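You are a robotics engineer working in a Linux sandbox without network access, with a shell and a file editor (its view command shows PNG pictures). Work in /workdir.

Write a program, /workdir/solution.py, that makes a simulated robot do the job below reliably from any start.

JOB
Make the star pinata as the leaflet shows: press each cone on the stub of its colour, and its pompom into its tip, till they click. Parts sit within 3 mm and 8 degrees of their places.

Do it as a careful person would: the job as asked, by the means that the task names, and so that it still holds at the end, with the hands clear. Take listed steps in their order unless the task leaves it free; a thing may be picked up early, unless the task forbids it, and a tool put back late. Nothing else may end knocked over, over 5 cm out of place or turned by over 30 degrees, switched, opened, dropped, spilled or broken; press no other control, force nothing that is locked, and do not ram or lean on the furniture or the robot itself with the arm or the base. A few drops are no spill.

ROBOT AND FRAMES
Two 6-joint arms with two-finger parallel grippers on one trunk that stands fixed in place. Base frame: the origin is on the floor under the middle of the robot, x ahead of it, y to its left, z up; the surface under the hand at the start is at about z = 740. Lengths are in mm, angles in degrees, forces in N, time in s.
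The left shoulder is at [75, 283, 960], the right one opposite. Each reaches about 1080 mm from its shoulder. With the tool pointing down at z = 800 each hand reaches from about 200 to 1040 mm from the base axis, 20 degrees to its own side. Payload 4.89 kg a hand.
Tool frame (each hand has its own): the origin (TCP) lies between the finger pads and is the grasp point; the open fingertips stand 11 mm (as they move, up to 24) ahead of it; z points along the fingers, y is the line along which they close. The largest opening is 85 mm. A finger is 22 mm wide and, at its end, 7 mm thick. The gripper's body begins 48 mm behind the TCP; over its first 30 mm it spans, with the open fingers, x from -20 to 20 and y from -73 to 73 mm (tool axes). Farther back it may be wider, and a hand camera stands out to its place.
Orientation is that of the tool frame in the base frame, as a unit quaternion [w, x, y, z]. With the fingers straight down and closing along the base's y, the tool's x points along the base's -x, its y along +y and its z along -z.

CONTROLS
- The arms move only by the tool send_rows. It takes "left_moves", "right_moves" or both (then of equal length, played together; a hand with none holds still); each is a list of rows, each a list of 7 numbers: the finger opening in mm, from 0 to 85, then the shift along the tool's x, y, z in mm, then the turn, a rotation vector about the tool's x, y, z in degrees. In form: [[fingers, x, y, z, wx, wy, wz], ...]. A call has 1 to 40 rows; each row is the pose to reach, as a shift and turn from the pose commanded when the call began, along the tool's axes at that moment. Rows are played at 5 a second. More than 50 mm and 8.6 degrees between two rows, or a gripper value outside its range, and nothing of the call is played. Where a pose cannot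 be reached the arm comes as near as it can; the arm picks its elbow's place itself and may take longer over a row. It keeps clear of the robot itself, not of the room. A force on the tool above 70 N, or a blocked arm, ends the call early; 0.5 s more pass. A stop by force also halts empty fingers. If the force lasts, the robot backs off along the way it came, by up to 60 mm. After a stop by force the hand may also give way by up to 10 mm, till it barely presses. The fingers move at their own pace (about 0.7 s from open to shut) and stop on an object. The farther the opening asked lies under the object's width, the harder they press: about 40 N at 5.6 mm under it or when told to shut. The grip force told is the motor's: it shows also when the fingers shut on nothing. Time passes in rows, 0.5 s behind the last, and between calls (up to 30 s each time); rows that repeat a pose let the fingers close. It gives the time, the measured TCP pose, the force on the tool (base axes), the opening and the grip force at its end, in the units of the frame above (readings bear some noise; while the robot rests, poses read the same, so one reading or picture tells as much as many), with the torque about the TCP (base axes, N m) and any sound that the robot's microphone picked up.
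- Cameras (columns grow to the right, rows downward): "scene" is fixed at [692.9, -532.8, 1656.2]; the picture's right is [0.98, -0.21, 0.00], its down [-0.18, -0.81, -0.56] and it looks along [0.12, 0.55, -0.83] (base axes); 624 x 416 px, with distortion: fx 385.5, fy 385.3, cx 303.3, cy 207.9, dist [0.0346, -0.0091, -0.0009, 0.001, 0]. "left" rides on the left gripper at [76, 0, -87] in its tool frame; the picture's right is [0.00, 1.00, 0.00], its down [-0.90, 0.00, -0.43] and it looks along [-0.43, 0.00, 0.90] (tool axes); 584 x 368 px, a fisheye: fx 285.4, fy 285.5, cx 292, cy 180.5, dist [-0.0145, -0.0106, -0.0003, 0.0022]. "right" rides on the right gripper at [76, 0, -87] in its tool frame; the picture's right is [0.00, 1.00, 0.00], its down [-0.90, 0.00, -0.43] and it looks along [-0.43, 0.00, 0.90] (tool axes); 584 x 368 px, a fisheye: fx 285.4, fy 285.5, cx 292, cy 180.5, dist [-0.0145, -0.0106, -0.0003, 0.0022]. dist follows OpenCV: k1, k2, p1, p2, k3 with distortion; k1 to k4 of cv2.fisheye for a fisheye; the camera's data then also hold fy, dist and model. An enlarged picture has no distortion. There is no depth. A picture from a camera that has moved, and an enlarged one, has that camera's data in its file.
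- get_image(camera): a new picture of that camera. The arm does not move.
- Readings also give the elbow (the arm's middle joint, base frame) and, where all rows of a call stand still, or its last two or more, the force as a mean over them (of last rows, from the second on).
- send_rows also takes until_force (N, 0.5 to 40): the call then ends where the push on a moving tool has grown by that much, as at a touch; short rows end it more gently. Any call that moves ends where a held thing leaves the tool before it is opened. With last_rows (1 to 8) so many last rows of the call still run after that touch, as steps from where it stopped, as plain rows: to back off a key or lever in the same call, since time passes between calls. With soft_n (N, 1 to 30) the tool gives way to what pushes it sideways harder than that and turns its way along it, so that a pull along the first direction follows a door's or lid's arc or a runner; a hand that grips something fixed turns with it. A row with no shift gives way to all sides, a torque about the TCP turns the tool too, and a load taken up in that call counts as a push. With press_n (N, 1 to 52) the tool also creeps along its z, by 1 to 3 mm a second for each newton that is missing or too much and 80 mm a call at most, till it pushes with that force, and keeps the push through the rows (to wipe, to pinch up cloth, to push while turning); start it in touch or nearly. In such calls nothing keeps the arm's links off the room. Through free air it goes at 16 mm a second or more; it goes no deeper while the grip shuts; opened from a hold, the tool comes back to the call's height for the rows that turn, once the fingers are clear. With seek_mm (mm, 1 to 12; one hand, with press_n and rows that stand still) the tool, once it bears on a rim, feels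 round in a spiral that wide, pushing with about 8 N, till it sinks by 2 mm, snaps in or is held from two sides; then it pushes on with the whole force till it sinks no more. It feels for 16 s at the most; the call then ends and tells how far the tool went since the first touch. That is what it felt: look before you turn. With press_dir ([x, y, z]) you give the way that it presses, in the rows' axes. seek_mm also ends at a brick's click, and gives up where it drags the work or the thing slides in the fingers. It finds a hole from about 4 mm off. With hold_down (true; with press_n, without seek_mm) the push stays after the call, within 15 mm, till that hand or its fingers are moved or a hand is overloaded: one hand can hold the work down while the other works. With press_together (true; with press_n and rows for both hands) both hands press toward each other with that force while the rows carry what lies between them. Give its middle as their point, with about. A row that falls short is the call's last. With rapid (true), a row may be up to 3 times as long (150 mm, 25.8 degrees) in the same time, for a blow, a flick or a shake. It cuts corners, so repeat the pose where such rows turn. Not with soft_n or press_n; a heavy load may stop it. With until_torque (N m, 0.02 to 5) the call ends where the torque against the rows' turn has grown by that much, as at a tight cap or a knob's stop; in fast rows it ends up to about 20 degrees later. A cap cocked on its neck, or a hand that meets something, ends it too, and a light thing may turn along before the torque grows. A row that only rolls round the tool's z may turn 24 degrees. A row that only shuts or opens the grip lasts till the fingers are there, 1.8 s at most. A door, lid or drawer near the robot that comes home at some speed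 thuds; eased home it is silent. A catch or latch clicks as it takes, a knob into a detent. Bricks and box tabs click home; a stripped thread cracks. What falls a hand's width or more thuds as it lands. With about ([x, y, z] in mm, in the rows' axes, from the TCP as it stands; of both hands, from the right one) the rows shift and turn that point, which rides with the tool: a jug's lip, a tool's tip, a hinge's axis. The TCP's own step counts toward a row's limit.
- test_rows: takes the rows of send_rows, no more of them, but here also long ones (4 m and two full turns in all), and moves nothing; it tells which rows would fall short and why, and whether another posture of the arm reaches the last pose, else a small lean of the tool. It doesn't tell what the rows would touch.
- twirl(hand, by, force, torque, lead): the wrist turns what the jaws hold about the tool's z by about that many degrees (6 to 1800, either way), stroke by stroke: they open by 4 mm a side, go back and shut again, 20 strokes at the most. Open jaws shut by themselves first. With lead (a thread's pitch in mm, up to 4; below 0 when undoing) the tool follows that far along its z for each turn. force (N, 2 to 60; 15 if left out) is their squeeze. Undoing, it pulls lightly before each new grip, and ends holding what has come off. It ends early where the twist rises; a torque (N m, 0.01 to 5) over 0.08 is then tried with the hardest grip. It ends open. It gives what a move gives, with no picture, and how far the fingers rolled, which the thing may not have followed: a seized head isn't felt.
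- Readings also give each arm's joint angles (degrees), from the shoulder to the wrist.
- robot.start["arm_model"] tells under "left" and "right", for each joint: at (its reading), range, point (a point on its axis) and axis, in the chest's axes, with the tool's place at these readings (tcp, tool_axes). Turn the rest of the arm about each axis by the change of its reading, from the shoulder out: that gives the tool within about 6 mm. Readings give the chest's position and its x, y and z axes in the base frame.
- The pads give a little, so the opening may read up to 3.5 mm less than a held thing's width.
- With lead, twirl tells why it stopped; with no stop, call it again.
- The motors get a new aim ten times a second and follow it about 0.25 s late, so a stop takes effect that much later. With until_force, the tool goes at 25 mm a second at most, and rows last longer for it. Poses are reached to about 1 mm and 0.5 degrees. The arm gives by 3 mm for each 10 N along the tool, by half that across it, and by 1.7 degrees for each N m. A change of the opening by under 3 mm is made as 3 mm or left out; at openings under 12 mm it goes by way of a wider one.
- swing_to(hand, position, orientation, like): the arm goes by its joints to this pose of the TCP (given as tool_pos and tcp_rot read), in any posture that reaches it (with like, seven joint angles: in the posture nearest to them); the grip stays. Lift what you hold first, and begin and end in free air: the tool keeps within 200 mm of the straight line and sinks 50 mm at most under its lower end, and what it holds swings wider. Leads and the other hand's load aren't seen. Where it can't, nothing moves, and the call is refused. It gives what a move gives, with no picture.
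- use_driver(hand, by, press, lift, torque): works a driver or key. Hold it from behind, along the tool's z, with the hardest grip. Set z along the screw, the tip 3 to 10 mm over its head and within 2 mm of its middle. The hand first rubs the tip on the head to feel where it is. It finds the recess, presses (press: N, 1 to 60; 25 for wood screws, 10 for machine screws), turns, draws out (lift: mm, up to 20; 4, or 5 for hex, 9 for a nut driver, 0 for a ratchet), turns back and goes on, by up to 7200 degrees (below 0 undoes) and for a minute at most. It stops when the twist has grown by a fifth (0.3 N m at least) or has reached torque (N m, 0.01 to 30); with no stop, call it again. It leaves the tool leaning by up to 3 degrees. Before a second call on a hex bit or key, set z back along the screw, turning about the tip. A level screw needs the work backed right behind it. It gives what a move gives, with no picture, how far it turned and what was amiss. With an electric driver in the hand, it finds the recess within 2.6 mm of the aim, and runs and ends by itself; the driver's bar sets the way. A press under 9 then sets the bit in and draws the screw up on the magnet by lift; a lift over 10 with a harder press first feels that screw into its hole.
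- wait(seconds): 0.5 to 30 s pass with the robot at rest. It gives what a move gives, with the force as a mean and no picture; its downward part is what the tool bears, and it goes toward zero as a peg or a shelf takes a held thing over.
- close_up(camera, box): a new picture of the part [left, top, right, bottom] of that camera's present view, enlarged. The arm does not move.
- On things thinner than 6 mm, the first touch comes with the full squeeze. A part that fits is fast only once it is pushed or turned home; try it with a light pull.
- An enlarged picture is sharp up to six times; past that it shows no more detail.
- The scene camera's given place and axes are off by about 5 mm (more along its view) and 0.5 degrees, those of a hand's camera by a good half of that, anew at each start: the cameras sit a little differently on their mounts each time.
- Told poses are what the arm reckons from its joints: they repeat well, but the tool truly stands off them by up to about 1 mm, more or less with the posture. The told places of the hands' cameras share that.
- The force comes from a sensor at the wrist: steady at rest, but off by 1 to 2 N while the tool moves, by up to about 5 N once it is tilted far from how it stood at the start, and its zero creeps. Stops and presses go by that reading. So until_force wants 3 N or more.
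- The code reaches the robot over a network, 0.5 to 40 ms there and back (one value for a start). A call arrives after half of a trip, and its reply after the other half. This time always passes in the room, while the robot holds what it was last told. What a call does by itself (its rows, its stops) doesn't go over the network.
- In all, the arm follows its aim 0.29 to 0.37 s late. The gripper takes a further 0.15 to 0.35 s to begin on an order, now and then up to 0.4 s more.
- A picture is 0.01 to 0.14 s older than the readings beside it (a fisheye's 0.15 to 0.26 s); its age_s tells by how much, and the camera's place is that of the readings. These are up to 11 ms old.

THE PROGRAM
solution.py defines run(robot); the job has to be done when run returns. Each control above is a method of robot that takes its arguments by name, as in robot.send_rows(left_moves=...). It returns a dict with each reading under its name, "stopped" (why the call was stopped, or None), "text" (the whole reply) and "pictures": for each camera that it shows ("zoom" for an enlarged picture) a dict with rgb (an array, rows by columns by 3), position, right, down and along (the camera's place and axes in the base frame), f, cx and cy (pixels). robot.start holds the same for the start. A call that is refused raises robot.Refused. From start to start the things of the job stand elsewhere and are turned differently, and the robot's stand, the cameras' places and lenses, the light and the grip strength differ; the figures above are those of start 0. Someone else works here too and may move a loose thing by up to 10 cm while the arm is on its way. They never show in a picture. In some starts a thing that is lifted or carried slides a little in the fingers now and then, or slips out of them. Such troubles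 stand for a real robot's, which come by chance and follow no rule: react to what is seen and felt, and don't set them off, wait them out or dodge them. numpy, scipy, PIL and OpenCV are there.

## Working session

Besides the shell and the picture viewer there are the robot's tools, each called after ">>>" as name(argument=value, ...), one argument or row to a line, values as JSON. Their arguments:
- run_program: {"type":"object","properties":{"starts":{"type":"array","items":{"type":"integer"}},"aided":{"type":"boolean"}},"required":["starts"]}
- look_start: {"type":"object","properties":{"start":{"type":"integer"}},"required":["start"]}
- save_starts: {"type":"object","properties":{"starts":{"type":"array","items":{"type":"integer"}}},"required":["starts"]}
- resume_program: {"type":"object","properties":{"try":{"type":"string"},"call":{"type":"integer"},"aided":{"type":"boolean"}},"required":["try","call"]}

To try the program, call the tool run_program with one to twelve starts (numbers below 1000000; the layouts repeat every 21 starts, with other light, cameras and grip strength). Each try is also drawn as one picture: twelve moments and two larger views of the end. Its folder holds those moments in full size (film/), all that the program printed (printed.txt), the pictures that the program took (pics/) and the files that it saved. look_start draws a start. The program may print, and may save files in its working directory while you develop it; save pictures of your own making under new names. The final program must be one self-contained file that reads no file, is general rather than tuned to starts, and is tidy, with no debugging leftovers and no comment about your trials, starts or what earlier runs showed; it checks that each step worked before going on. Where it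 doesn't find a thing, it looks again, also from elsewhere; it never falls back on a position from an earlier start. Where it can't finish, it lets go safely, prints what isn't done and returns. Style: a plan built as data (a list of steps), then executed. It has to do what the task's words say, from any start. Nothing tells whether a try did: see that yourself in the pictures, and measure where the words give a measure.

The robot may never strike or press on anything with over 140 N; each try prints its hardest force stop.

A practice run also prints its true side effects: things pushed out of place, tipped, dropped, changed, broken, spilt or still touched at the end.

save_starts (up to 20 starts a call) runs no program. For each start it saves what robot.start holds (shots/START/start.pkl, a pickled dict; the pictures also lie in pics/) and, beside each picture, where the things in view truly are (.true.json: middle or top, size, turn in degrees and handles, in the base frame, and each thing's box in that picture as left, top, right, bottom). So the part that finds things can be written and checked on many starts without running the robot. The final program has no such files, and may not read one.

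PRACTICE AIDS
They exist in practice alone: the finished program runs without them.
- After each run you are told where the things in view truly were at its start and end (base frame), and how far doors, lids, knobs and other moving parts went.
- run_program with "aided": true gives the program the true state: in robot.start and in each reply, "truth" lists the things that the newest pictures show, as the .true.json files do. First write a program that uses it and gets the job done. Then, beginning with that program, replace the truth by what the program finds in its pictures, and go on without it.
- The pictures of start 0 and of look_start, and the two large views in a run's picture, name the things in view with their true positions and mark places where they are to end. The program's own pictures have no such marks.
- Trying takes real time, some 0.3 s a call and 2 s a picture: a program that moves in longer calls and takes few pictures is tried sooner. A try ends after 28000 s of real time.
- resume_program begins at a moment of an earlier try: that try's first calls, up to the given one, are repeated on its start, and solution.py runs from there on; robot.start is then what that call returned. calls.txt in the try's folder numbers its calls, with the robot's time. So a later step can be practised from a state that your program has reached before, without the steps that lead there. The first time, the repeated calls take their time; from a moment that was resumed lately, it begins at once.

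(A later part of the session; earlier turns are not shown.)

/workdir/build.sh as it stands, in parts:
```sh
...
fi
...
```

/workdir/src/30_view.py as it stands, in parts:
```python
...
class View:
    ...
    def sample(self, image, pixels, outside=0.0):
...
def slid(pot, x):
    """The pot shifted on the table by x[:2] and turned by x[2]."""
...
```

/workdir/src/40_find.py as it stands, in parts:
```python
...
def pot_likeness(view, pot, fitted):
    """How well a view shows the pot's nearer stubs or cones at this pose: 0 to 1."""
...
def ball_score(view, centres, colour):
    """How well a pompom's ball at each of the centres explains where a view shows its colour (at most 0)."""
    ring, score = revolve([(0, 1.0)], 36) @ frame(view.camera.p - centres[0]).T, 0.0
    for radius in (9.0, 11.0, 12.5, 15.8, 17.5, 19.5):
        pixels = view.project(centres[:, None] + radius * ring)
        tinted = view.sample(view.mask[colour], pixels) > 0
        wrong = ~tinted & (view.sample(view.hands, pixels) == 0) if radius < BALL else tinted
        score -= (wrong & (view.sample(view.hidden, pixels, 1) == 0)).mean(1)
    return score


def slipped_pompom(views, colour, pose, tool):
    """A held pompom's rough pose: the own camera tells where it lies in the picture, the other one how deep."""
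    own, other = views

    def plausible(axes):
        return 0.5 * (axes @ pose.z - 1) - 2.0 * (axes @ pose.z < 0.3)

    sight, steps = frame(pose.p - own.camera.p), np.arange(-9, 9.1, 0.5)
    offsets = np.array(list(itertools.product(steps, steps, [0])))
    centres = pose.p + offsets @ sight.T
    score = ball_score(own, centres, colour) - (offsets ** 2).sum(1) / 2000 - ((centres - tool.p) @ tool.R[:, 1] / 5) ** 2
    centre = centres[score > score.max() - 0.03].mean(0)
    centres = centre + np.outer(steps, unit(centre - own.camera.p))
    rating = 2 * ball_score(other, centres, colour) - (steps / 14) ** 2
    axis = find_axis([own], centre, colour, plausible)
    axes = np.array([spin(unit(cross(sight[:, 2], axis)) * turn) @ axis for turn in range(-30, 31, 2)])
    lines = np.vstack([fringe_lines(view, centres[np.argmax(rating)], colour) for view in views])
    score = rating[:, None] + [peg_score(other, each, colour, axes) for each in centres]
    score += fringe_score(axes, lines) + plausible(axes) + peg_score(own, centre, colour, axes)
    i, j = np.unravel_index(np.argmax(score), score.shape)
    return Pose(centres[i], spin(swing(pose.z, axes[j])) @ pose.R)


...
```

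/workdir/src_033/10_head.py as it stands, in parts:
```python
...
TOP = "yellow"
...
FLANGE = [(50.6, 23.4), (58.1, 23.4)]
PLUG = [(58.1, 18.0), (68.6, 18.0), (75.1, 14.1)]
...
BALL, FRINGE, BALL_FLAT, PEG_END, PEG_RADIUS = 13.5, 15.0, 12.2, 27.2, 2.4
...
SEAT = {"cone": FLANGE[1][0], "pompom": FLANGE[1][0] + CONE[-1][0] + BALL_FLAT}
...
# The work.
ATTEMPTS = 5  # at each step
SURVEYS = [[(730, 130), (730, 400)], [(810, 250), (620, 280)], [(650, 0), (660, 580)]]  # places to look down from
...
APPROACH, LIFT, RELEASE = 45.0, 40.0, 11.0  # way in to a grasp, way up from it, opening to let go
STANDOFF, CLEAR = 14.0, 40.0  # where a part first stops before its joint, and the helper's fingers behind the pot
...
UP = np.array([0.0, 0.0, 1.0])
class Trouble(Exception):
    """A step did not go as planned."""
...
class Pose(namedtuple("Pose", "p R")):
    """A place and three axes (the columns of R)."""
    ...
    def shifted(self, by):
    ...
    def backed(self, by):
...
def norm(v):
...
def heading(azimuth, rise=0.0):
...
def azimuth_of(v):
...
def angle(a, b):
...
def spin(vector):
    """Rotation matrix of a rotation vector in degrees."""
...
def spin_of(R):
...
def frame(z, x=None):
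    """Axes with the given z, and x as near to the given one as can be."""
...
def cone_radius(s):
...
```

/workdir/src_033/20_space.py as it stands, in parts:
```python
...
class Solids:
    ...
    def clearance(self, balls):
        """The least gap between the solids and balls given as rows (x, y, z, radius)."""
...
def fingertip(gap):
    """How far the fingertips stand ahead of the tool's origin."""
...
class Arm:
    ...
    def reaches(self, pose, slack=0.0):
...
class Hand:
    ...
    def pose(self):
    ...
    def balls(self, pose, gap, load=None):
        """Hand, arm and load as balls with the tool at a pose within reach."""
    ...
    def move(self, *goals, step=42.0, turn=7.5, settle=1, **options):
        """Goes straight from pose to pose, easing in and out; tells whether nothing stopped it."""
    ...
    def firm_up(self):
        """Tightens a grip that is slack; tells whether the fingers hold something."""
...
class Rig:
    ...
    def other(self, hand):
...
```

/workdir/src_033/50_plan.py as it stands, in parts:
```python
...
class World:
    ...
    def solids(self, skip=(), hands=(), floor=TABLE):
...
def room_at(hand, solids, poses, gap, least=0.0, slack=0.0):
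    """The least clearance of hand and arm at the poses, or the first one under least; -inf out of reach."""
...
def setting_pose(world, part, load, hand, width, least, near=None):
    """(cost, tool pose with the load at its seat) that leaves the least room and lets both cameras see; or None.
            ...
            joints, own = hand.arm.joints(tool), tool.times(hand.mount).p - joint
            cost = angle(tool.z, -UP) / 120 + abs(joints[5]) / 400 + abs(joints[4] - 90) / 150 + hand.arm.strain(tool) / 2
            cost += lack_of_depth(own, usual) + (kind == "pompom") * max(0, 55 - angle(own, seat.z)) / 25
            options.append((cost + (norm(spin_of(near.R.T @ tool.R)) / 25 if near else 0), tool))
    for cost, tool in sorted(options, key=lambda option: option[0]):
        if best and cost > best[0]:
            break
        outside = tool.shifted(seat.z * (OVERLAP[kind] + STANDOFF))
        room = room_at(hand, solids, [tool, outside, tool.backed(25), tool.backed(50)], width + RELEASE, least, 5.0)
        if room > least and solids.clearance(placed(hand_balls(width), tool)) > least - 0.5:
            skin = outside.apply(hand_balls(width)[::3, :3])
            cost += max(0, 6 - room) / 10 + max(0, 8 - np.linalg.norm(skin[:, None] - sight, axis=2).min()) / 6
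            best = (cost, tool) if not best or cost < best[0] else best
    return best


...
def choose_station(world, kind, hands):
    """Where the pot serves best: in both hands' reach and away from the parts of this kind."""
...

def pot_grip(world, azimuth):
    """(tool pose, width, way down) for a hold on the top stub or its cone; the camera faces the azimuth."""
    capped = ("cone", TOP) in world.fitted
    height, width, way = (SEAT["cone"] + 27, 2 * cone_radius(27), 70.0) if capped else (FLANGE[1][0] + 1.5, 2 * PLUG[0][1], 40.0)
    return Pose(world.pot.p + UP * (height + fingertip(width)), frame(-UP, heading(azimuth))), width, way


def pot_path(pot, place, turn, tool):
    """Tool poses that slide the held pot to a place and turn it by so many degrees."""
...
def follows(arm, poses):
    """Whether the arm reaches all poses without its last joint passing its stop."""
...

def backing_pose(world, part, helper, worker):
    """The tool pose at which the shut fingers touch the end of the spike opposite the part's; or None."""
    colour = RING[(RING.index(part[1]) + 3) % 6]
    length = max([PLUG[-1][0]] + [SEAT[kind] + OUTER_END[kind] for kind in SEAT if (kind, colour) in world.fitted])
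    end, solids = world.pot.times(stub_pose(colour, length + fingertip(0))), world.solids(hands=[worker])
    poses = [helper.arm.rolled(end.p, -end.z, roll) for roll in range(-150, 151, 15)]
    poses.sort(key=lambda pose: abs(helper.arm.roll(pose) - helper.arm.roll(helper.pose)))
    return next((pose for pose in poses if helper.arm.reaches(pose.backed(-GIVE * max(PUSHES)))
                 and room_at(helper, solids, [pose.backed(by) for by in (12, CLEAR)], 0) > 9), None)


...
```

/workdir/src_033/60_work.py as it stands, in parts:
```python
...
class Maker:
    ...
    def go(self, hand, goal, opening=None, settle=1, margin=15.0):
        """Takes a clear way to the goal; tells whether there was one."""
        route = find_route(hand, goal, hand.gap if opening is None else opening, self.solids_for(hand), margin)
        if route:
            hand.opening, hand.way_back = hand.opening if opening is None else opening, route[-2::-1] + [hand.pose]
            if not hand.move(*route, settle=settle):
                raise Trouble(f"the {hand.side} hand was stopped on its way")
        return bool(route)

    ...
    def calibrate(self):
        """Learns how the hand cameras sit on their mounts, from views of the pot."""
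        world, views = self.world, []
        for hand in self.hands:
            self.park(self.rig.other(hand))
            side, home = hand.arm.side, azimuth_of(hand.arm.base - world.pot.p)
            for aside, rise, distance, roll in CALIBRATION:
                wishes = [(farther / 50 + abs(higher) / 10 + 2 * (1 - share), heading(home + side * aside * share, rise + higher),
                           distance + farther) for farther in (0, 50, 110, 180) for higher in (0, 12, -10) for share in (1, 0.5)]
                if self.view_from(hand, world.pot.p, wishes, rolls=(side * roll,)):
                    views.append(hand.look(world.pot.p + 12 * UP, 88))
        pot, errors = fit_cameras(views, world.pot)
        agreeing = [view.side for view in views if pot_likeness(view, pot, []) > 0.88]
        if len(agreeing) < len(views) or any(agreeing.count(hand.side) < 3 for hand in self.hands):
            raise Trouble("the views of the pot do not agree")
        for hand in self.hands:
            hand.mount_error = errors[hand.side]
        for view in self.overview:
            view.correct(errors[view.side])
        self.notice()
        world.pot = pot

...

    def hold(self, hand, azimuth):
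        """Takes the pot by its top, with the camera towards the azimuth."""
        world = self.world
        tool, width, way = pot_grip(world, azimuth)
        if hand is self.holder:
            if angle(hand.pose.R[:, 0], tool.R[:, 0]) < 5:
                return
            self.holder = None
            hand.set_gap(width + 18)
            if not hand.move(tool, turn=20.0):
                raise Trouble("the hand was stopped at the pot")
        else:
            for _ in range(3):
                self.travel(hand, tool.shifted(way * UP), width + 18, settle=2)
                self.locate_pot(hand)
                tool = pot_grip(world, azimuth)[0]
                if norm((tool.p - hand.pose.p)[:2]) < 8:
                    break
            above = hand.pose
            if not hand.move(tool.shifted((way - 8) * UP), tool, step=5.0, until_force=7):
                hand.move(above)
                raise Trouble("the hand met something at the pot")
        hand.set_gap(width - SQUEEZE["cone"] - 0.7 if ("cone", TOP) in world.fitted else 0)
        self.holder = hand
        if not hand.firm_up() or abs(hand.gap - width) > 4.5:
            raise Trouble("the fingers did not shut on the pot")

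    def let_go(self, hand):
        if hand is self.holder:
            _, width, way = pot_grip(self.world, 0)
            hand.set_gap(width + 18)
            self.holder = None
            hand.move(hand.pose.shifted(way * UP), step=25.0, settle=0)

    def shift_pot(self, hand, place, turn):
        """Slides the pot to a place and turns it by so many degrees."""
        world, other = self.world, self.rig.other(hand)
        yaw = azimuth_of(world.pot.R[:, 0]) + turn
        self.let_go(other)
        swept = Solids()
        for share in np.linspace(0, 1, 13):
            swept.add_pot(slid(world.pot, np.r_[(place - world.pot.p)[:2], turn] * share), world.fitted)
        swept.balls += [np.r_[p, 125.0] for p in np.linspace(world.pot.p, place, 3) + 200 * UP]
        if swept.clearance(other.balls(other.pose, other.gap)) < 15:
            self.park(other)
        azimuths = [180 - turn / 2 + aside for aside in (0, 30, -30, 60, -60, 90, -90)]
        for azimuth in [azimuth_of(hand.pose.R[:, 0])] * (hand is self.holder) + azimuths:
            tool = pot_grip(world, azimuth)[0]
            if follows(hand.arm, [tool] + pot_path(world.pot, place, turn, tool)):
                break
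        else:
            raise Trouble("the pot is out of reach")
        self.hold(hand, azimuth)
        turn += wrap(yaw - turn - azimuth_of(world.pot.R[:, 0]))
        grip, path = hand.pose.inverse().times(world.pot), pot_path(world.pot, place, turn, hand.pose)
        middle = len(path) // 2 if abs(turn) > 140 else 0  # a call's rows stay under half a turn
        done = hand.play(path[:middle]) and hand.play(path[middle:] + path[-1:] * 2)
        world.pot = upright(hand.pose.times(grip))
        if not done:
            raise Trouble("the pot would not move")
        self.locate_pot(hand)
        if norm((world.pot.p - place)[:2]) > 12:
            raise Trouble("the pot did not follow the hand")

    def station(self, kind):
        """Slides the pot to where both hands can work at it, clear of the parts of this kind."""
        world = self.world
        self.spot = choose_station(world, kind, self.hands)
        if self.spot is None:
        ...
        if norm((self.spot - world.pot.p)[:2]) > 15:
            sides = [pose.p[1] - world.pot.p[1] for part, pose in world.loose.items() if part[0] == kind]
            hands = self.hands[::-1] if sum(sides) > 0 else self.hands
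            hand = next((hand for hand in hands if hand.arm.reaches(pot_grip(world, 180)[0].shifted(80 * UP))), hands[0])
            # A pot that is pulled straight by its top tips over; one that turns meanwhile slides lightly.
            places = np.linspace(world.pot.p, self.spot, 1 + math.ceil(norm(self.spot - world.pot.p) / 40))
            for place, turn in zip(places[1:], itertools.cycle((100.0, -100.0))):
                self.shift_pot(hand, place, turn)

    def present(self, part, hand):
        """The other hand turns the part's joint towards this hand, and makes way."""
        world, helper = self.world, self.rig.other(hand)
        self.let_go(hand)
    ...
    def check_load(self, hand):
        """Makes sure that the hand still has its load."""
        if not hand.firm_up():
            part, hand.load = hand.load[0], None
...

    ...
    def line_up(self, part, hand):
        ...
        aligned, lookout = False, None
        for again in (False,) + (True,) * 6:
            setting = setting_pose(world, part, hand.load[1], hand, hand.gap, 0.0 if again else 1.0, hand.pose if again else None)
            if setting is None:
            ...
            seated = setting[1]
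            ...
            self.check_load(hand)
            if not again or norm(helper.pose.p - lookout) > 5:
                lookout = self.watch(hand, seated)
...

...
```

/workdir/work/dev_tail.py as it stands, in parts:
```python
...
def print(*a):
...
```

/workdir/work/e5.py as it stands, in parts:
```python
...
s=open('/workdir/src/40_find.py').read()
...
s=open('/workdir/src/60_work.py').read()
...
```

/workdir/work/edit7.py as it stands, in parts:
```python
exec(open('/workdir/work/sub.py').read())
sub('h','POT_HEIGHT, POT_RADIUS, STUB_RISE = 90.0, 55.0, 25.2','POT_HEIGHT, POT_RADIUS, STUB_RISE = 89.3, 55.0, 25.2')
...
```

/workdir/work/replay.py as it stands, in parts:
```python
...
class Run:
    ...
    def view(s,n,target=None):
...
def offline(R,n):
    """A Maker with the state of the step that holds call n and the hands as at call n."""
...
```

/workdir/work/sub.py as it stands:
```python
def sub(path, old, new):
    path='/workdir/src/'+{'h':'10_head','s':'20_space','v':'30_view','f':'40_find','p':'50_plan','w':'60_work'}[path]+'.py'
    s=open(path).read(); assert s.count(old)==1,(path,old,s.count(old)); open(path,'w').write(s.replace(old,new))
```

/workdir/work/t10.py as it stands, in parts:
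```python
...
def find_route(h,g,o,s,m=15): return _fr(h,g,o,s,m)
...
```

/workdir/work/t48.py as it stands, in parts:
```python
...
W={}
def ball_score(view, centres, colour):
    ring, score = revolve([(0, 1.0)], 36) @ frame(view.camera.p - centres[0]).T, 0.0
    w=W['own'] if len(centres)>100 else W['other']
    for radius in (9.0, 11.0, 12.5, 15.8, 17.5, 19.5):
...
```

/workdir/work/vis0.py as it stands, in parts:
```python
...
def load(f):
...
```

View /workdir/work/t.png

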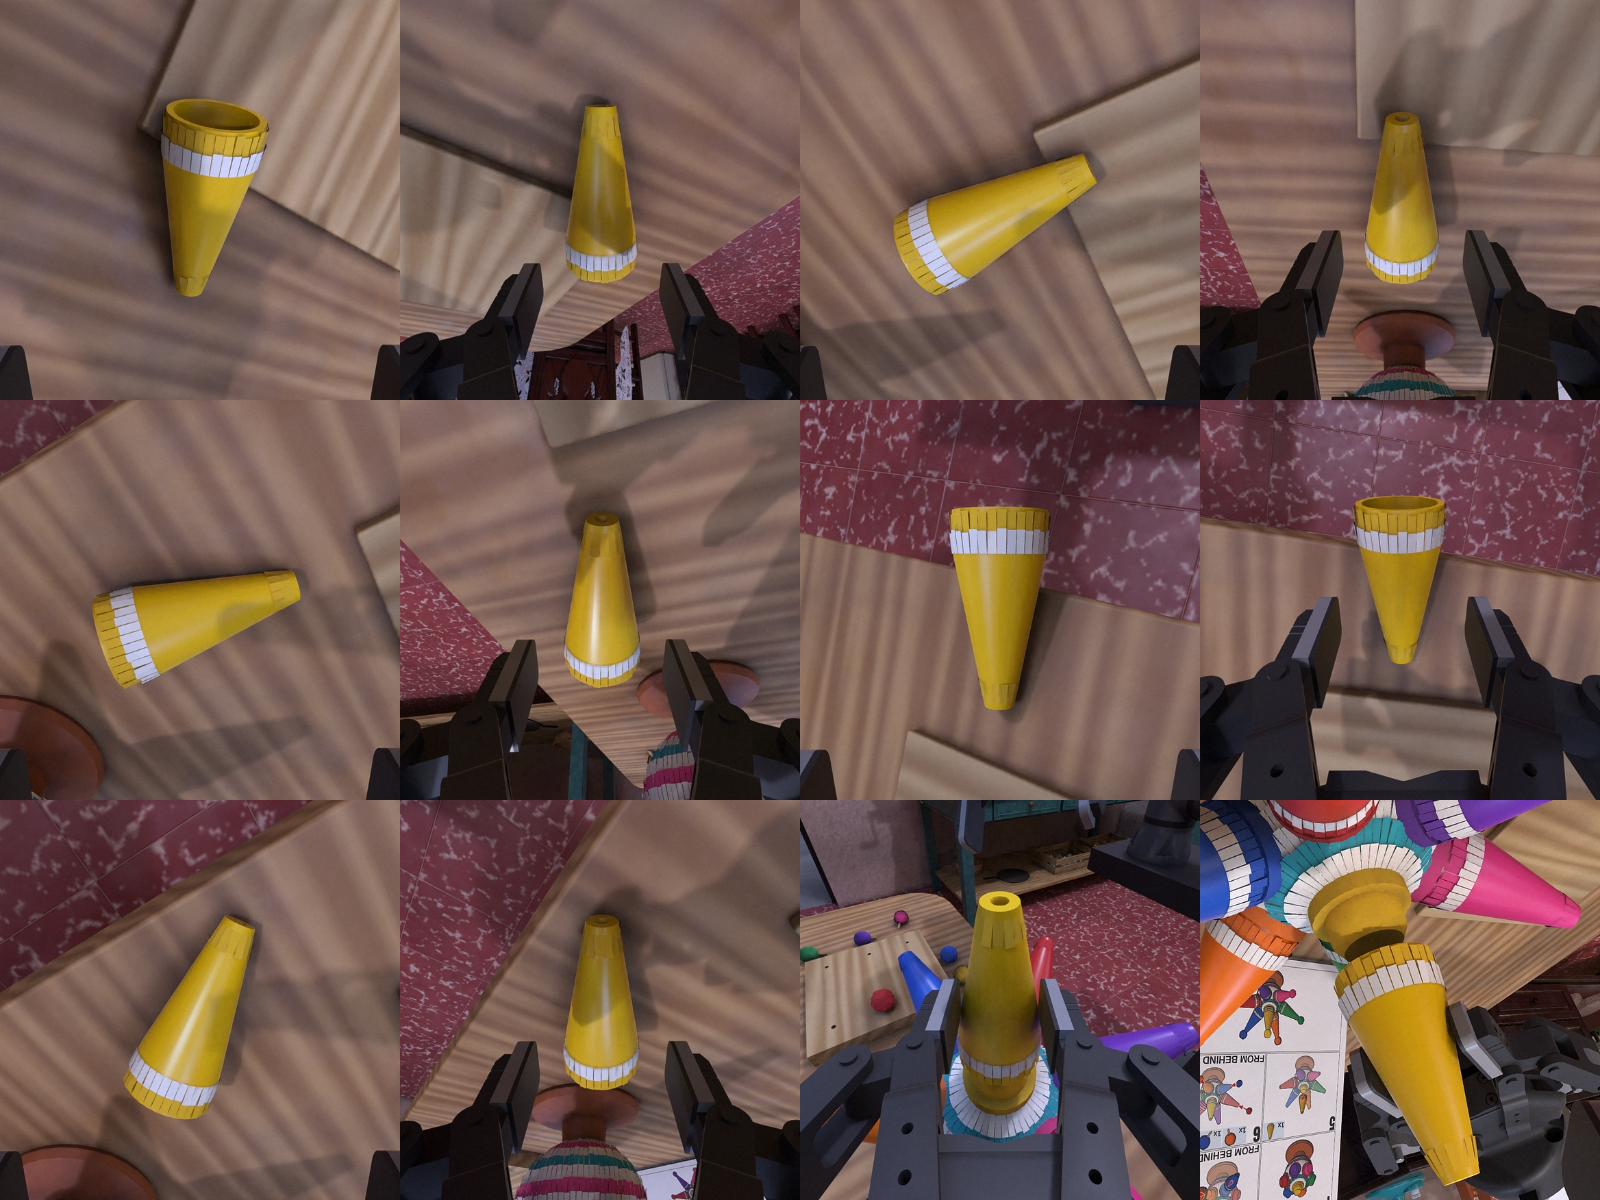

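```bash
cd /workdir && cat > work/e1.py <<'E'
exec(open('work/sub.py').read())
sub('h','ATTEMPTS = 5  # at each step','ATTEMPTS = 8  # at each step')
# --- pot holds
sub('p','''def pot_grip(world, azimuth):
    """(tool pose, width, way down) for a hold on the top stub or its cone; the camera faces the azimuth."""
    capped = ("cone", TOP) in world.fitted
    height, width, way = (SEAT["cone"] + 27, 2 * cone_radius(27), 70.0) if capped else (FLANGE[1][0] + 1.5, 2 * PLUG[0][1], 40.0)
    return Pose(world.pot.p + UP * (height + fingertip(width)), frame(-UP, heading(azimuth))), width, way
''','''def pot_grip(world, azimuth=180.0, lean=0.0):
    """(tool pose, width, way down) for a hold on the top stub or its cone; camera and lean are towards the azimuth."""
    if ("cone", TOP) in world.fitted:
        height, width, way = SEAT["cone"] + 27, 2 * cone_radius(27), 70.0
    else:
        height, width, way = FLANGE[1][0] + 1.5 + lean / 5, 2 * PLUG[0][1], 40.0
    tips = Pose(world.pot.p + UP * height, frame(-UP, heading(azimuth)) @ spin([0, -lean, 0]))
    return tips.backed(fingertip(width)), width, way
''')
sub('p','''def backing_pose(''','''def pot_hold(world, arm, place, turn, now=None):
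    """The most upright hold, as (azimuth, lean), for sliding and turning the pot so; or None. Now is the present one."""
    azimuths = [azimuth_of(now.R[:, 0])] if now else []
    azimuths += [180 - turn / 2 + aside for aside in (0, 30, -30, 60, -60, 90, -90)]
    for lean, azimuth in itertools.product((0, 12, 24), azimuths):
        tool, _, way = pot_grip(world, azimuth, lean)
        path = [tool] + pot_path(world.pot, place, turn, tool)
        if follows(arm, [path[0].shifted(way * UP), *path, path[-1].shifted(way * UP)]):
            return azimuth, lean
    return None


def backing_pose(''')
sub('w','''    def hold(self, hand, azimuth):
        """Takes the pot by its top, with the camera towards the azimuth."""
        world = self.world
        tool, width, way = pot_grip(world, azimuth)
        if hand is self.holder:
            if angle(hand.pose.R[:, 0], tool.R[:, 0]) < 5:
                return
''','''    def hold(self, hand, azimuth, lean):
        """Takes the pot by its top, with the camera and the hand's lean towards the azimuth."""
        world = self.world
        tool, width, way = pot_grip(world, azimuth, lean)
        if angle(hand.pose.z, tool.z) > 3:
            self.let_go(hand)
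        if hand is self.holder:
            if angle(hand.pose.R[:, 0], tool.R[:, 0]) < 5:
                return
''')
sub('w','tool = pot_grip(world, azimuth)[0]\n                if norm','tool = pot_grip(world, azimuth, lean)[0]\n                if norm')
sub('w','pot_grip(self.world, 0)','pot_grip(self.world)')
sub('w','''        azimuths = [180 - turn / 2 + aside for aside in (0, 30, -30, 60, -60, 90, -90)]
        for azimuth in [azimuth_of(hand.pose.R[:, 0])] * (hand is self.holder) + azimuths:
            tool = pot_grip(world, azimuth)[0]
            if follows(hand.arm, [tool] + pot_path(world.pot, place, turn, tool)):
                break
        else:
            raise Trouble("the pot is out of reach")
        self.hold(hand, azimuth)
''','''        hold = pot_hold(world, hand.arm, place, turn, hand.pose if hand is self.holder else None)
        if hold is None:
            raise Trouble("the pot is out of reach")
        self.hold(hand, *hold)
''')
sub('w','''            sides = [pose.p[1] - world.pot.p[1] for part, pose in world.loose.items() if part[0] == kind]
            hands = self.hands[::-1] if sum(sides) > 0 else self.hands
            hand = next((hand for hand in hands if hand.arm.reaches(pot_grip(world, 180)[0].shifted(80 * UP))), hands[0])
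            # A pot that is pulled straight by its top tips over; one that turns meanwhile slides lightly.
            places = np.linspace(world.pot.p, self.spot, 1 + math.ceil(norm(self.spot - world.pot.p) / 40))
            for place, turn in zip(places[1:], itertools.cycle((100.0, -100.0))):
                self.shift_pot(hand, place, turn)
''','''            # A pot that is pulled straight by its top tips over; one that turns meanwhile slides lightly.
            places = np.linspace(world.pot.p, self.spot, 1 + math.ceil(norm(self.spot - world.pot.p) / 40))[1:]
            sides = [pose.p[1] - world.pot.p[1] for part, pose in world.loose.items() if part[0] == kind]
            holds = {hand: pot_hold(world, hand.arm, places[0], 100.0) for hand in self.hands[::-1 if sum(sides) > 0 else 1]}
            hand = min(holds, key=lambda hand: holds[hand][1] if holds[hand] else math.inf)
            for place, turn in zip(places, itertools.cycle((100.0, -100.0))):
                self.shift_pot(hand, place, turn)
''')
# --- calibration
sub('w','''        agreeing = [view.side for view in views if pot_likeness(view, pot, []) > 0.88]
        if len(agreeing) < len(views) or any(agreeing.count(hand.side) < 3 for hand in self.hands):
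''','''        sides, scores = [view.side for view in views], [pot_likeness(view, pot, []) for view in views]
        if any(sides.count(hand.side) < 3 for hand in self.hands) or min(scores) < 0.8 or np.mean(scores) < 0.9:
''')
# --- slips, setting
sub('w','''            if not hand.move(*route, settle=settle):
                raise''','''            if not hand.move(*route, settle=settle):
                self.check_load(hand)
                raise''')
sub('w','''        """Makes sure that the hand still has its load."""
        if not hand.firm_up():''','''        """Makes sure that a hand with a load still has it."""
        if hand.load and not hand.firm_up():''')
sub('p','''        room = room_at(hand, solids, [tool, outside, tool.backed(25), tool.backed(50)], width + RELEASE, least, 5.0)
''','''        backs = (25,) if near and norm(spin_of(near.R.T @ tool.R)) < 15 else (25, 50)
        room = room_at(hand, solids, [tool, outside, *map(tool.backed, backs)], width + RELEASE, least, 5.0)
''')
# --- pompom
sub('f','''def ball_score(view, centres, colour):
    """How well a pompom's ball at each of the centres explains where a view shows its colour (at most 0)."""
''','''def ball_score(view, centres, colour, by_hand=1.0):
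    """How well a pompom's ball at each of the centres explains where a view shows its colour (at most 0).

    Colour that is missing where a hand may be counts with the given weight.
    """
''')
sub('f','''        wrong = ~tinted & (view.sample(view.hands, pixels) == 0) if radius < BALL else tinted
        score -= (wrong & (view.sample(view.hidden, pixels, 1) == 0)).mean(1)
''','''        wrong = ~tinted * np.where(view.sample(view.hands, pixels), by_hand, 1.0) if radius < BALL else tinted
        score -= (wrong * (view.sample(view.hidden, pixels, 1) == 0)).mean(1)
''')
sub('f','2 * ball_score(other, centres, colour)','2 * ball_score(other, centres, colour, 0.3)')
sub('w','''        for again in (False,) + (True,) * 6:
            setting = setting_pose''','''        for again in range(8):
            setting = setting_pose''')
sub('w','''            if not again or norm(helper.pose.p - lookout) > 5:''','''            if again in (0, 3, 5) or norm(helper.pose.p - lookout) > 5:''')
E
python work/e1.py && ./build.sh dev && cat work/t10.py | head -60; (A="032:0 032:1 032:3 032:4 032:6 032:7 033:21 033:23 033:28 033:29" B="032:13 032:14 032:15 032:16 032:18 033:30 033:31 033:32 033:33 033:35" work/b31.sh new34 pompom)
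```

```text
2348 solution.py
exec(open('/workdir/work/fake.py').read())
_fr=find_route
def find_route(h,g,o,s,m=15): return _fr(h,g,o,s,m)
for n in map(int,sys.argv[1:]):
    rig=Rig(FakeRobot(n)); W=true_world(n); H=rig.hands
    for h in H.values(): put(h,rest_pose(h),60)
    print('== start',n,W.pot.p[:2],'leaflet',W.leaflet is not None)
    for step in PLAN:
        t0=time.time()
        if step[0]=='station':
            spot=choose_station(W,step[1],H.values()); print('  station',spot)
            W.pot=Pose(spot,W.pot.R)
        if step[0]!='fit': continue
        part=step[1:]; pose=W.loose[part]
        w=H['left'] if pose.p[1]>W.pot.p[1] else H['right']; h=rig.other(w); side=w.arm.side
        put(w,rest_pose(w),57); put(h,rest_pose(h),57)
        if part[1]!=TOP: W.pot=pot_pose(*W.pot.p[:2],side*SERVING+60*RING.index(part[1]))
        g=choose_grasp(W,part,pose,w,True)
        msg=''
        if g:
            L=load_pose(g.tool,pose); 
            msg='cost %.1f %s lean %.0f flip %+.1f ahead %.1f off %.1f tilt %.0f open %.0f'%(g.cost,'direct' if g.direct else 'SHIFT',angle(-L.z,UP),L.z[0],L.p[2],L.p[0],angle(g.tool.z,-UP),g.opening)
            r=find_route(w,g.tool.backed(APPROACH),g.opening,W.solids(hands=[h])); msg+=' route %s'%(len(r) if r else 'NONE')
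            put(w,g.tool.shifted(LIFT*UP),g.width-2); w.load=(part,L); del W.loose[part]
            if g.direct:
                c,tool=setting_pose(W,part,L,w,g.width-2,1.0); seat=W.seat(part)
                out=tool.shifted(seat.z*(OVERLAP[part[0]]+14))
                r=find_route(w,out,g.width-2,W.solids(hands=[h]))
                msg+=' set %.1f turn %.0f route %s'%(c,azimuth_of(seat.R.T@tool.times(L).R[:,0]),len(r) if r else 'NONE')
                put(w,out); used=[]
                for k in range(2):
                    S=W.solids(hands=[w])
                    for i,p in enumerate(itertools.islice((p for p in viewpoints(h,W.joint(part),watching_wishes(W,w,used),S) if h.keeps_off(p,[tool,tool.backed(APPROACH)],18)),6)):
                        r=find_route(h,p,80,W.solids(hands=[w]))
                        if r: break
                    else: msg+=' NOWATCH'; break
                    h.way_back=r[-2::-1]+[h.pose]; put(h,p,80); d=p.times(h.mount).p-W.joint(part); used.append(d)
                    msg+=' | see%d az %.0f rise %.0f r%d'%(i,side*azimuth_of(d)%360,90-angle(d,UP),len(r))
                    if part[1]!=TOP:
                        put(w,tool)
                        b=backing_pose(W,part,h,w)
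                        if b is None: msg+=' NOBACK'
                        else:
                            r=find_route(h,b.backed(8),0,W.solids(hands=[w])); msg+=' back %s'%(len(r) if r else 'NONE')
                        put(w,out)
            else:
                tool=next(landing_poses(W,w,w),None); msg+=' landing %s'%('NONE' if tool is None else (tool.times(L).p,round(angle(tool.times(L).z,UP))),)
            w.load=None
        else: del W.loose[part]; msg='NO GRASP'
        print('  ',part[0][:3],part[1][:3],pose.p.round(),round(angle(pose.z,UP)),msg,'%.1fs'%(time.time()-t0),flush=True)
        W.fitted.append(part)
032:0 378 red err -0.3 2.9 0.0 tilt -0.6 tip -0.2 pegs [0.17, -0.0] 1.1s
032:0 508 green err -2.7 1.7 0.1 tilt -2.1 tip -0.6 pegs [0.97, 0.34] 1.7s
032:1 355 blue err 0.4 1.0 -0.3 tilt -5.0 tip -2.0 pegs [-0.33, -0.24] 1.1s
033:21 377 red err 0.7 -0.3 0.4 tilt -6.8 tip -1.8 pegs [0.11, -0.24] 1.0s
033:21 480 pink err 1.9 1.0 -1.9 tilt 1.2 tip -1.5 pegs [0.97, 0.7] 1.6s
033:21 566 yellow err 1.6 1.6 1.0 tilt 10.3 tip 2.5 pegs [0.0, -0.09] 1.1s
033:28 444 purple err 0.5 -2.2 -1.9 tilt 1.9 tip -1.3 pegs [0.38, 0.56] 1.5s
033:28 571 yellow err -1.0 -3.2 0.1 tilt 10.2 tip 0.5 pegs [0.59, -0.15] 1.2s
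032:13 519 green err 0.3 1.2 -1.7 tilt -14.9 tip -6.6 pegs [0.0, -0.07] 1.3s
032:14 529 green UNSEEN
032:16 443 red err 0.1 -3.1 0.3 tilt -1.2 tip -0.0 pegs [0.49, 0.79] 1.5s
032:16 598 yellow err 2.5 0.9 -0.3 tilt 5.6 tip -0.1 pegs [0.0, 0.36] 1.8s
032:16 601 yellow err 1.0 0.6 -1.2 tilt -8.5 tip -1.5 pegs [0.0, 0.09] 1.7s
032:18 438 red err 0.5 2.1 1.0 tilt 10.1 tip 4.5 pegs [-0.0, -0.11] 0.9s
032:18 475 purple UNSEEN
032:18 485 purple err 0.1 1.5 1.4 tilt 2.9 tip 2.4 pegs [0.0, -0.11] 1.1s
032:18 489 purple err -1.7 2.3 1.9 tilt 8.1 tip 4.7 pegs [-0.38, 0.36] 1.2s
033:33 357 blue err -0.6 2.8 0.1 tilt -1.6 tip -0.4 pegs [-0.22, -0.11] 0.9s
033:35 354 blue err -1.2 2.1 -1.7 tilt 0.5 tip -1.6 pegs [0.71, 0.62] 1.1s
033:35 389 red err -1.3 3.2 -0.2 tilt -0.2 tip -0.3 pegs [0.04, 0.17] 0.9s
033:35 392 red err -0.9 3.3 -0.2 tilt -0.6 tip -0.4 pegs [0.11, 0.18] 1.1s
033:35 441 purple err -1.3 2.7 -0.8 tilt -1.3 tip -1.2 pegs [0.27, 0.61] 1.3s
033:35 478 pink err -0.9 2.6 1.0 tilt -0.6 tip 0.8 pegs [0.14, -0.34] 1.3s
033:35 515 green err -1.3 2.4 0.7 tilt 0.2 tip 0.7 pegs [0.27, -0.02] 1.3s
033:35 518 green err -1.7 2.2 0.9 tilt -0.8 tip 0.6 pegs [0.27, -0.07] 1.3s
033:35 521 green err -2.1 3.0 0.2 tilt -1.6 tip -0.3 pegs [0.11, -0.28] 1.3s
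338 mean [ 0.03  0.48 -0.48  0.32 -0.38] sd [0.78 1.01 0.82 1.91 0.86] mad [0.74 0.96 0.81 1.33 0.74]
```

```bash
cd /workdir && grep -n "ATTEMPTS\|def pot_hold\|by_hand" src/*.py && tail -1 work/new34.txt && ls runs | tail -3 && for n in work/new33.txt work/new34.txt; do python - $n <<'P'
import re,sys,numpy as np
rows=[];un=0
for l in open(sys.argv[1]):
    m=re.search(r'err (\S+) (\S+) (\S+) tilt (\S+) tip (\S+)',l)
    if m: rows.append([float(x) for x in m.groups()])
    un+='UNSEEN' in l
r=np.array(rows); print(sys.argv[1],len(r),'unseen',un,'tilt>4.5',(abs(r[:,3])>4.5).sum(),'tip>2.2',(abs(r[:,4])>2.2).sum(),r.std(0).round(2))
P
done; sed -n '/def line_up/,/does not line up/p' src/60_work.py
```

```text
src/10_head.py:78:ATTEMPTS = 8  # at each step
src/40_find.py:207:def ball_score(view, centres, colour, by_hand=1.0):
src/40_find.py:216:        wrong = ~tinted * np.where(view.sample(view.hands, pixels), by_hand, 1.0) if radius < BALL else tinted
src/50_plan.py:353:def pot_hold(world, arm, place, turn, now=None):
src/60_work.py:548:    for attempt in range(ATTEMPTS):
033:35 550 yellow err -0.8 0.8 -0.1 tilt 0.2 tip -0.1 pegs [0.36, 0.22] 1.5s
033_start35
033_start38
033_start40
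work/new33.txt 339 unseen 1 tilt>4.5 11 tip>2.2 5 [0.81 1.02 0.86 2.12 0.91]
work/new34.txt 338 unseen 2 tilt>4.5 9 tip>2.2 5 [0.78 1.01 0.82 1.91 0.86]
    def line_up(self, part, hand):
        """Brings the held part before its joint, correcting by both cameras; gives the tool's pose for its seat."""
        world, helper, kind = self.world, self.rig.other(hand), part[0]
        lead, near, tolerance = (0.0, STANDOFF, 3.0) if kind == "cone" else (-PEG_END, 5.0, 1.0)
        aligned, lookout = False, None
        for again in range(8):
            setting = setting_pose(world, part, hand.load[1], hand, hand.gap, 0.0 if again else 1.0, hand.pose if again else None)
            if setting is None:
                raise Trouble(f"{name_of(part)} lies badly in the fingers")
            seated = setting[1]
            goal = seated.shifted(world.seat(part).z * (OVERLAP[kind] + (near if again else STANDOFF)))
            if aligned and norm(spin_of(goal.R.T @ hand.pose.R)) < 8:
                hand.move(goal, step=4.0, turn=3.0)
                return seated
            if not helper.keeps_off(helper.pose, [goal, seated]):
                self.park(helper)
            self.travel(hand, goal, settle=2)
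            self.check_load(hand)
            if again in (0, 3, 5) or norm(helper.pose.p - lookout) > 5:
                lookout = self.watch(hand, seated)
            if not self.measure(hand):
                self.locate_pot(helper)
                lookout = self.watch(hand, seated)
                if not self.measure(hand):
                    raise Trouble(f"{name_of(part)} is not seen before its joint")
            beside, out, lean = misfit(hand.pose.times(hand.load[1]), world.seat(part), lead)
            aligned = beside < tolerance and lean < 4 and abs(out - OVERLAP[kind] - near) < 4
        raise Trouble(f"{name_of(part)} does not line up")
```

```bash
cd /workdir && cat > work/e2.py <<'E'
exec(open('work/sub.py').read())
sub('w','''        for again in range(8):
            setting = setting_pose(world, part, hand.load[1], hand, hand.gap, 0.0 if again else 1.0, hand.pose if again else None)
''','''        for looks in range(8):
            setting = setting_pose(world, part, hand.load[1], hand, hand.gap, 0.0 if looks else 1.0, hand.pose if looks else None)
''')
sub('w','(near if again else STANDOFF)','(near if looks else STANDOFF)')
sub('w','if again in (0, 3, 5) or','if looks in (0, 3, 5) or')
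E
python work/e2.py && ./build.sh dev && cat > work/t52.py <<'E'
exec(open('/workdir/work/replay.py').read())
for name in ('033_start38','033_start40','033_start21'):
    R=Run(name); st=[s for s in R.states if s['index']==2][0]; m=offline(R,st['n']+1); W=m.world
    for dx in (0,40,70):
        p0=W.pot; W.pot=slid(p0,[dx,0,0])
        spot=choose_station(W,'cone',m.hands); places=np.linspace(W.pot.p,spot,1+math.ceil(norm(spot-W.pot.p)/40))[1:]
        out=[]
        for h in m.hands:
            hold=pot_hold(W,h.arm,places[0],100.0); r=None
            if hold:
                t,w,way=pot_grip(W,*hold); r=find_route(h,t.shifted(way*UP),w+18,W.solids(hands=[m.rig.other(h)]),15)
                out.append((h.side,hold,r and len(r),round(W.solids().clearance(h.balls(t,w+18)),1)))
        print(name,W.pot.p,spot,out); W.pot=p0
E
python work/t52.py; python work/t10.py 17 19 | cut -c1-200; cp -r src src_034
```

```text
2348 solution.py
033_start38 [898.  178.  829.3] [750.   40.  829.3] [('left', (130.0, 0), 1, 5.6)]
033_start38 [938.  178.  829.3] [750.   40.  829.3] [('left', (130.0, 12), 1, 7.0)]
033_start38 [968.  178.  829.3] [750.   40.  829.3] [('left', (130.0, 24), 1, 7.3)]
033_start40 [856.   57.  829.3] [750.  -50.  829.3] [('left', (130.0, 0), 1, 5.6), ('right', (190.0, 12), 1, 7.0)]
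033_start40 [896.   57.  829.3] [750.  -50.  829.3] [('left', (130.0, 12), 1, 7.0)]
033_start40 [926.   57.  829.3] [750.  -50.  829.3] [('left', (100.0, 24), 1, 7.3)]
033_start21 [779.   22.  829.3] [750.   20.  829.3] [('left', (130.0, 0), None, 5.6), ('right', (130.0, 0), 1, 5.6)]
033_start21 [819.   22.  829.3] [750.   20.  829.3] [('left', (130.0, 0), None, 5.6), ('right', (130.0, 0), 1, 5.6)]
033_start21 [849.   22.  829.3] [750.   20.  829.3] [('left', (130.0, 0), None, 5.6), ('right', (160.0, 12), 1, 7.0)]
== start 17 [898. 178.] leaflet False
  station [750.   50.  829.3]
   con ora [903. 294. 765.] 101 cost 0.9 direct lean 76 flip +1.0 ahead 26.2 off -36.9 tilt 25 open 54 route 1 set 0.3 turn 10 route 1 | see0 az 205 rise 26 r1 back 2 | see0 az 205 rise 50 r1 back 2 1
   con blu [922. 467. 774.] 101 cost 2.9 direct lean 76 flip +1.0 ahead 26.2 off -36.9 tilt 27 open 48 route 1 set 0.3 turn 10 route 1 | see0 az 190 rise 38 r1 back 3 | see0 az 220 rise 38 r1 back 2 2
   con gre [736. 475. 774.] 101 cost 1.1 direct lean 95 flip +1.0 ahead 8.7 off -37.9 tilt 6 open 54 route 1 set 0.6 turn -0 route 2 | see0 az 205 rise 26 r1 back 3 | see0 az 235 rise 38 r1 back 2 1.8
   con red [926. 526. 749.] 0 cost 1.4 direct lean 36 flip -0.6 ahead 42.7 off 22.3 tilt 36 open 54 route 1 set 0.8 turn 30 route 1 | see0 az 190 rise 38 r1 back 2 | see0 az 220 rise 38 r1 back 2 3.2s
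   con pur [838. 468. 774.] 101 cost 1.0 direct lean 76 flip +1.0 ahead 26.2 off -36.9 tilt 25 open 54 route 1 set 0.3 turn 10 route 1 | see0 az 190 rise 38 r1 back 2 | see0 az 220 rise 38 r1 back 2 1
   con pin [883. 569. 774.] 101 cost 0.9 direct lean 76 flip +1.0 ahead 26.2 off -36.9 tilt 25 open 54 route 1 set 0.3 turn 10 route 1 | see0 az 190 rise 38 r1 back 2 | see0 az 220 rise 38 r1 back 2 1
   con yel [784. 363. 779.] 110 cost 1.9 direct lean 76 flip +1.0 ahead 21.2 off -36.9 tilt 35 open 54 route 1 set 1.2 turn 80 route 3 | see0 az 225 rise 26 r1 | see0 az 195 rise 26 r1 2.5s
  station [710.  130.  829.3]
   pom ora [785. -95. 774.] 0 cost 2.5 direct lean 14 flip -0.2 ahead 18.5 off 0.0 tilt 14 open 37 route 1 set 1.4 turn 110 route 1 | see0 az 190 rise 38 r1 back 2 | see0 az 190 rise 62 r1 back 2 7.8s
   pom blu [ 964. -157.  752.] 66 cost 5.5 SHIFT lean 80 flip -0.7 ahead 20.0 off 0.0 tilt 17 open 37 route 1 landing (array([ 820. , -320. ,  754.5]), 66) 6.4s
   pom red [ 753. -287.  752.] 66 cost 1.4 direct lean 66 flip -0.9 ahead 15.5 off 0.0 tilt 0 open 37 route 1 set 0.3 turn 0 route 1 | see0 az 205 rise 26 r1 back 2 | see0 az 235 rise 26 r1 back 2 2.4
   pom pur [ 734. -228.  752.] 111 cost 6.8 SHIFT lean 95 flip -0.7 ahead 20.0 off 0.0 tilt 16 open 37 route 1 landing (array([ 760. , -320. ,  754.5]), 66) 4.4s
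   pom pin [ 738. -169.  752.] 66 cost 1.5 direct lean 66 flip -0.9 ahead 15.5 off 0.0 tilt 0 open 37 route 1 set 0.3 turn 0 route 1 | see0 az 205 rise 26 r1 back 2 | see0 az 235 rise 26 r1 back 2 1.5
   pom gre [ 897. -284.  752.] 66 cost 2.8 direct lean 66 flip -0.9 ahead 19.0 off 4.5 tilt 0 open 37 route 1 set 0.4 turn -10 route 1 | see0 az 190 rise 26 r1 back 2 | see0 az 220 rise 26 r1 back 2 7
   pom yel [ 785. -160.  774.] 0 cost 1.7 direct lean 14 flip -0.2 ahead 18.5 off 0.0 tilt 14 open 37 route 1 set 0.6 turn 10 route 2 | see0 az 225 rise 14 r1 | see0 az 255 rise 26 r1 3.6s
== start 19 [856.  57.] leaflet False
  station [750.  -60.  829.3]
   con ora [909. 158. 761.] 84 cost 0.6 direct lean 85 flip +1.0 ahead 15.3 off -37.9 tilt 1 open 54 route 1 set 0.4 turn 0 route 1 | see0 az 190 rise 14 r1 back 3 | see0 az 205 rise 38 r1 back 3 1.4s
   con blu [822. 345. 774.] 101 cost 4.1 SHIFT lean 105 flip +1.0 ahead 10.4 off -13.5 tilt 4 open 59 route 1 landing (array([807.75, 484.38, 765.64]), 101) 1.8s
   con gre [783. 394. 749.] 0 cost 1.4 direct lean 36 flip -0.6 ahead 42.7 off 22.3 tilt 36 open 54 route 1 set 0.9 turn 30 route 2 | see0 az 190 rise 38 r1 back 2 | see0 az 190 rise 14 r1 back 2 4.4s
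   con red [772. 311. 779.] 111 cost 0.7 direct lean 76 flip +1.0 ahead 21.2 off -36.9 tilt 35 open 54 route 1 set 0.3 turn 10 route 1 | see0 az 190 rise 38 r1 back 2 | see0 az 220 rise 38 r1 back 2 1
   con pur [965. 317. 774.] 101 cost 0.9 direct lean 76 flip +1.0 ahead 26.2 off -36.9 tilt 25 open 54 route 1 set 0.3 turn 10 route 1 | see0 az 190 rise 38 r1 back 2 | see0 az 220 rise 38 r1 back 2 1
   con pin [930. 544. 764.] 100 cost 0.9 direct lean 76 flip +1.0 ahead 26.2 off -36.9 tilt 24 open 54 route 1 set 0.3 turn 10 route 1 | see0 az 190 rise 38 r1 back 2 | see0 az 220 rise 38 r1 back 2 1
   con yel [741. 174. 764.] 100 cost 2.3 direct lean 76 flip +1.0 ahead 26.2 off -36.9 tilt 24 open 54 route 1 set 1.7 turn 140 route 2 | see0 az 225 rise 26 r1 | see0 az 255 rise 26 r1 2.6s
  station [750.   10.  829.3]
   pom ora [ 785. -245.  774.] 0 cost 2.5 direct lean 14 flip -0.2 ahead 18.5 off -0.0 tilt 14 open 37 route 1 set 1.5 turn 0 route 1 | see0 az 190 rise 38 r1 back 2 | see0 az 190 rise 14 r1 back 2 7.
   pom blu [ 915. -245.  774.] 0 cost 2.5 direct lean 14 flip -0.2 ahead 18.5 off 0.0 tilt 14 open 37 route 1 set 1.5 turn -0 route 1 | see0 az 190 rise 38 r1 back 2 | see0 az 190 rise 14 r1 back 2 6.
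   pom red [ 714. -244.  752.] 66 cost 0.7 direct lean 66 flip -0.9 ahead 18.5 off 0.0 tilt 0 open 37 route 1 set 0.3 turn 0 route 2 | see0 az 205 rise 26 r1 back 2 | see0 az 235 rise 26 r1 back 2 1.5
   pom pur [ 810. -430.  752.] 86 cost 3.4 direct lean 80 flip -1.0 ahead 19.0 off 4.5 tilt 6 open 37 route 1 set 0.5 turn -10 route 1 | see0 az 205 rise 26 r1 back 2 | see0 az 235 rise 26 r1 back 2 4
   pom pin [ 907. -422.  752.] 66 cost 5.6 SHIFT lean 66 flip +0.5 ahead 19.0 off 4.5 tilt 0 open 37 route 1 landing (array([ 820. , -480. ,  754.5]), 66) 4.6s
   pom gre [ 755. -423.  752.] 66 cost 4.0 SHIFT lean 66 flip -0.6 ahead 18.5 off 0.0 tilt 0 open 37 route 1 landing (array([ 780. , -480. ,  754.5]), 66) 5.9s
   pom yel [ 962. -366.  752.] 66 cost 5.0 direct lean 53 flip -0.8 ahead 19.0 off -4.5 tilt 16 open 33 route 1 set 0.8 turn 50 route 2 | see0 az 225 rise 26 r1 | see0 az 255 rise 26 r1 5.4s
```

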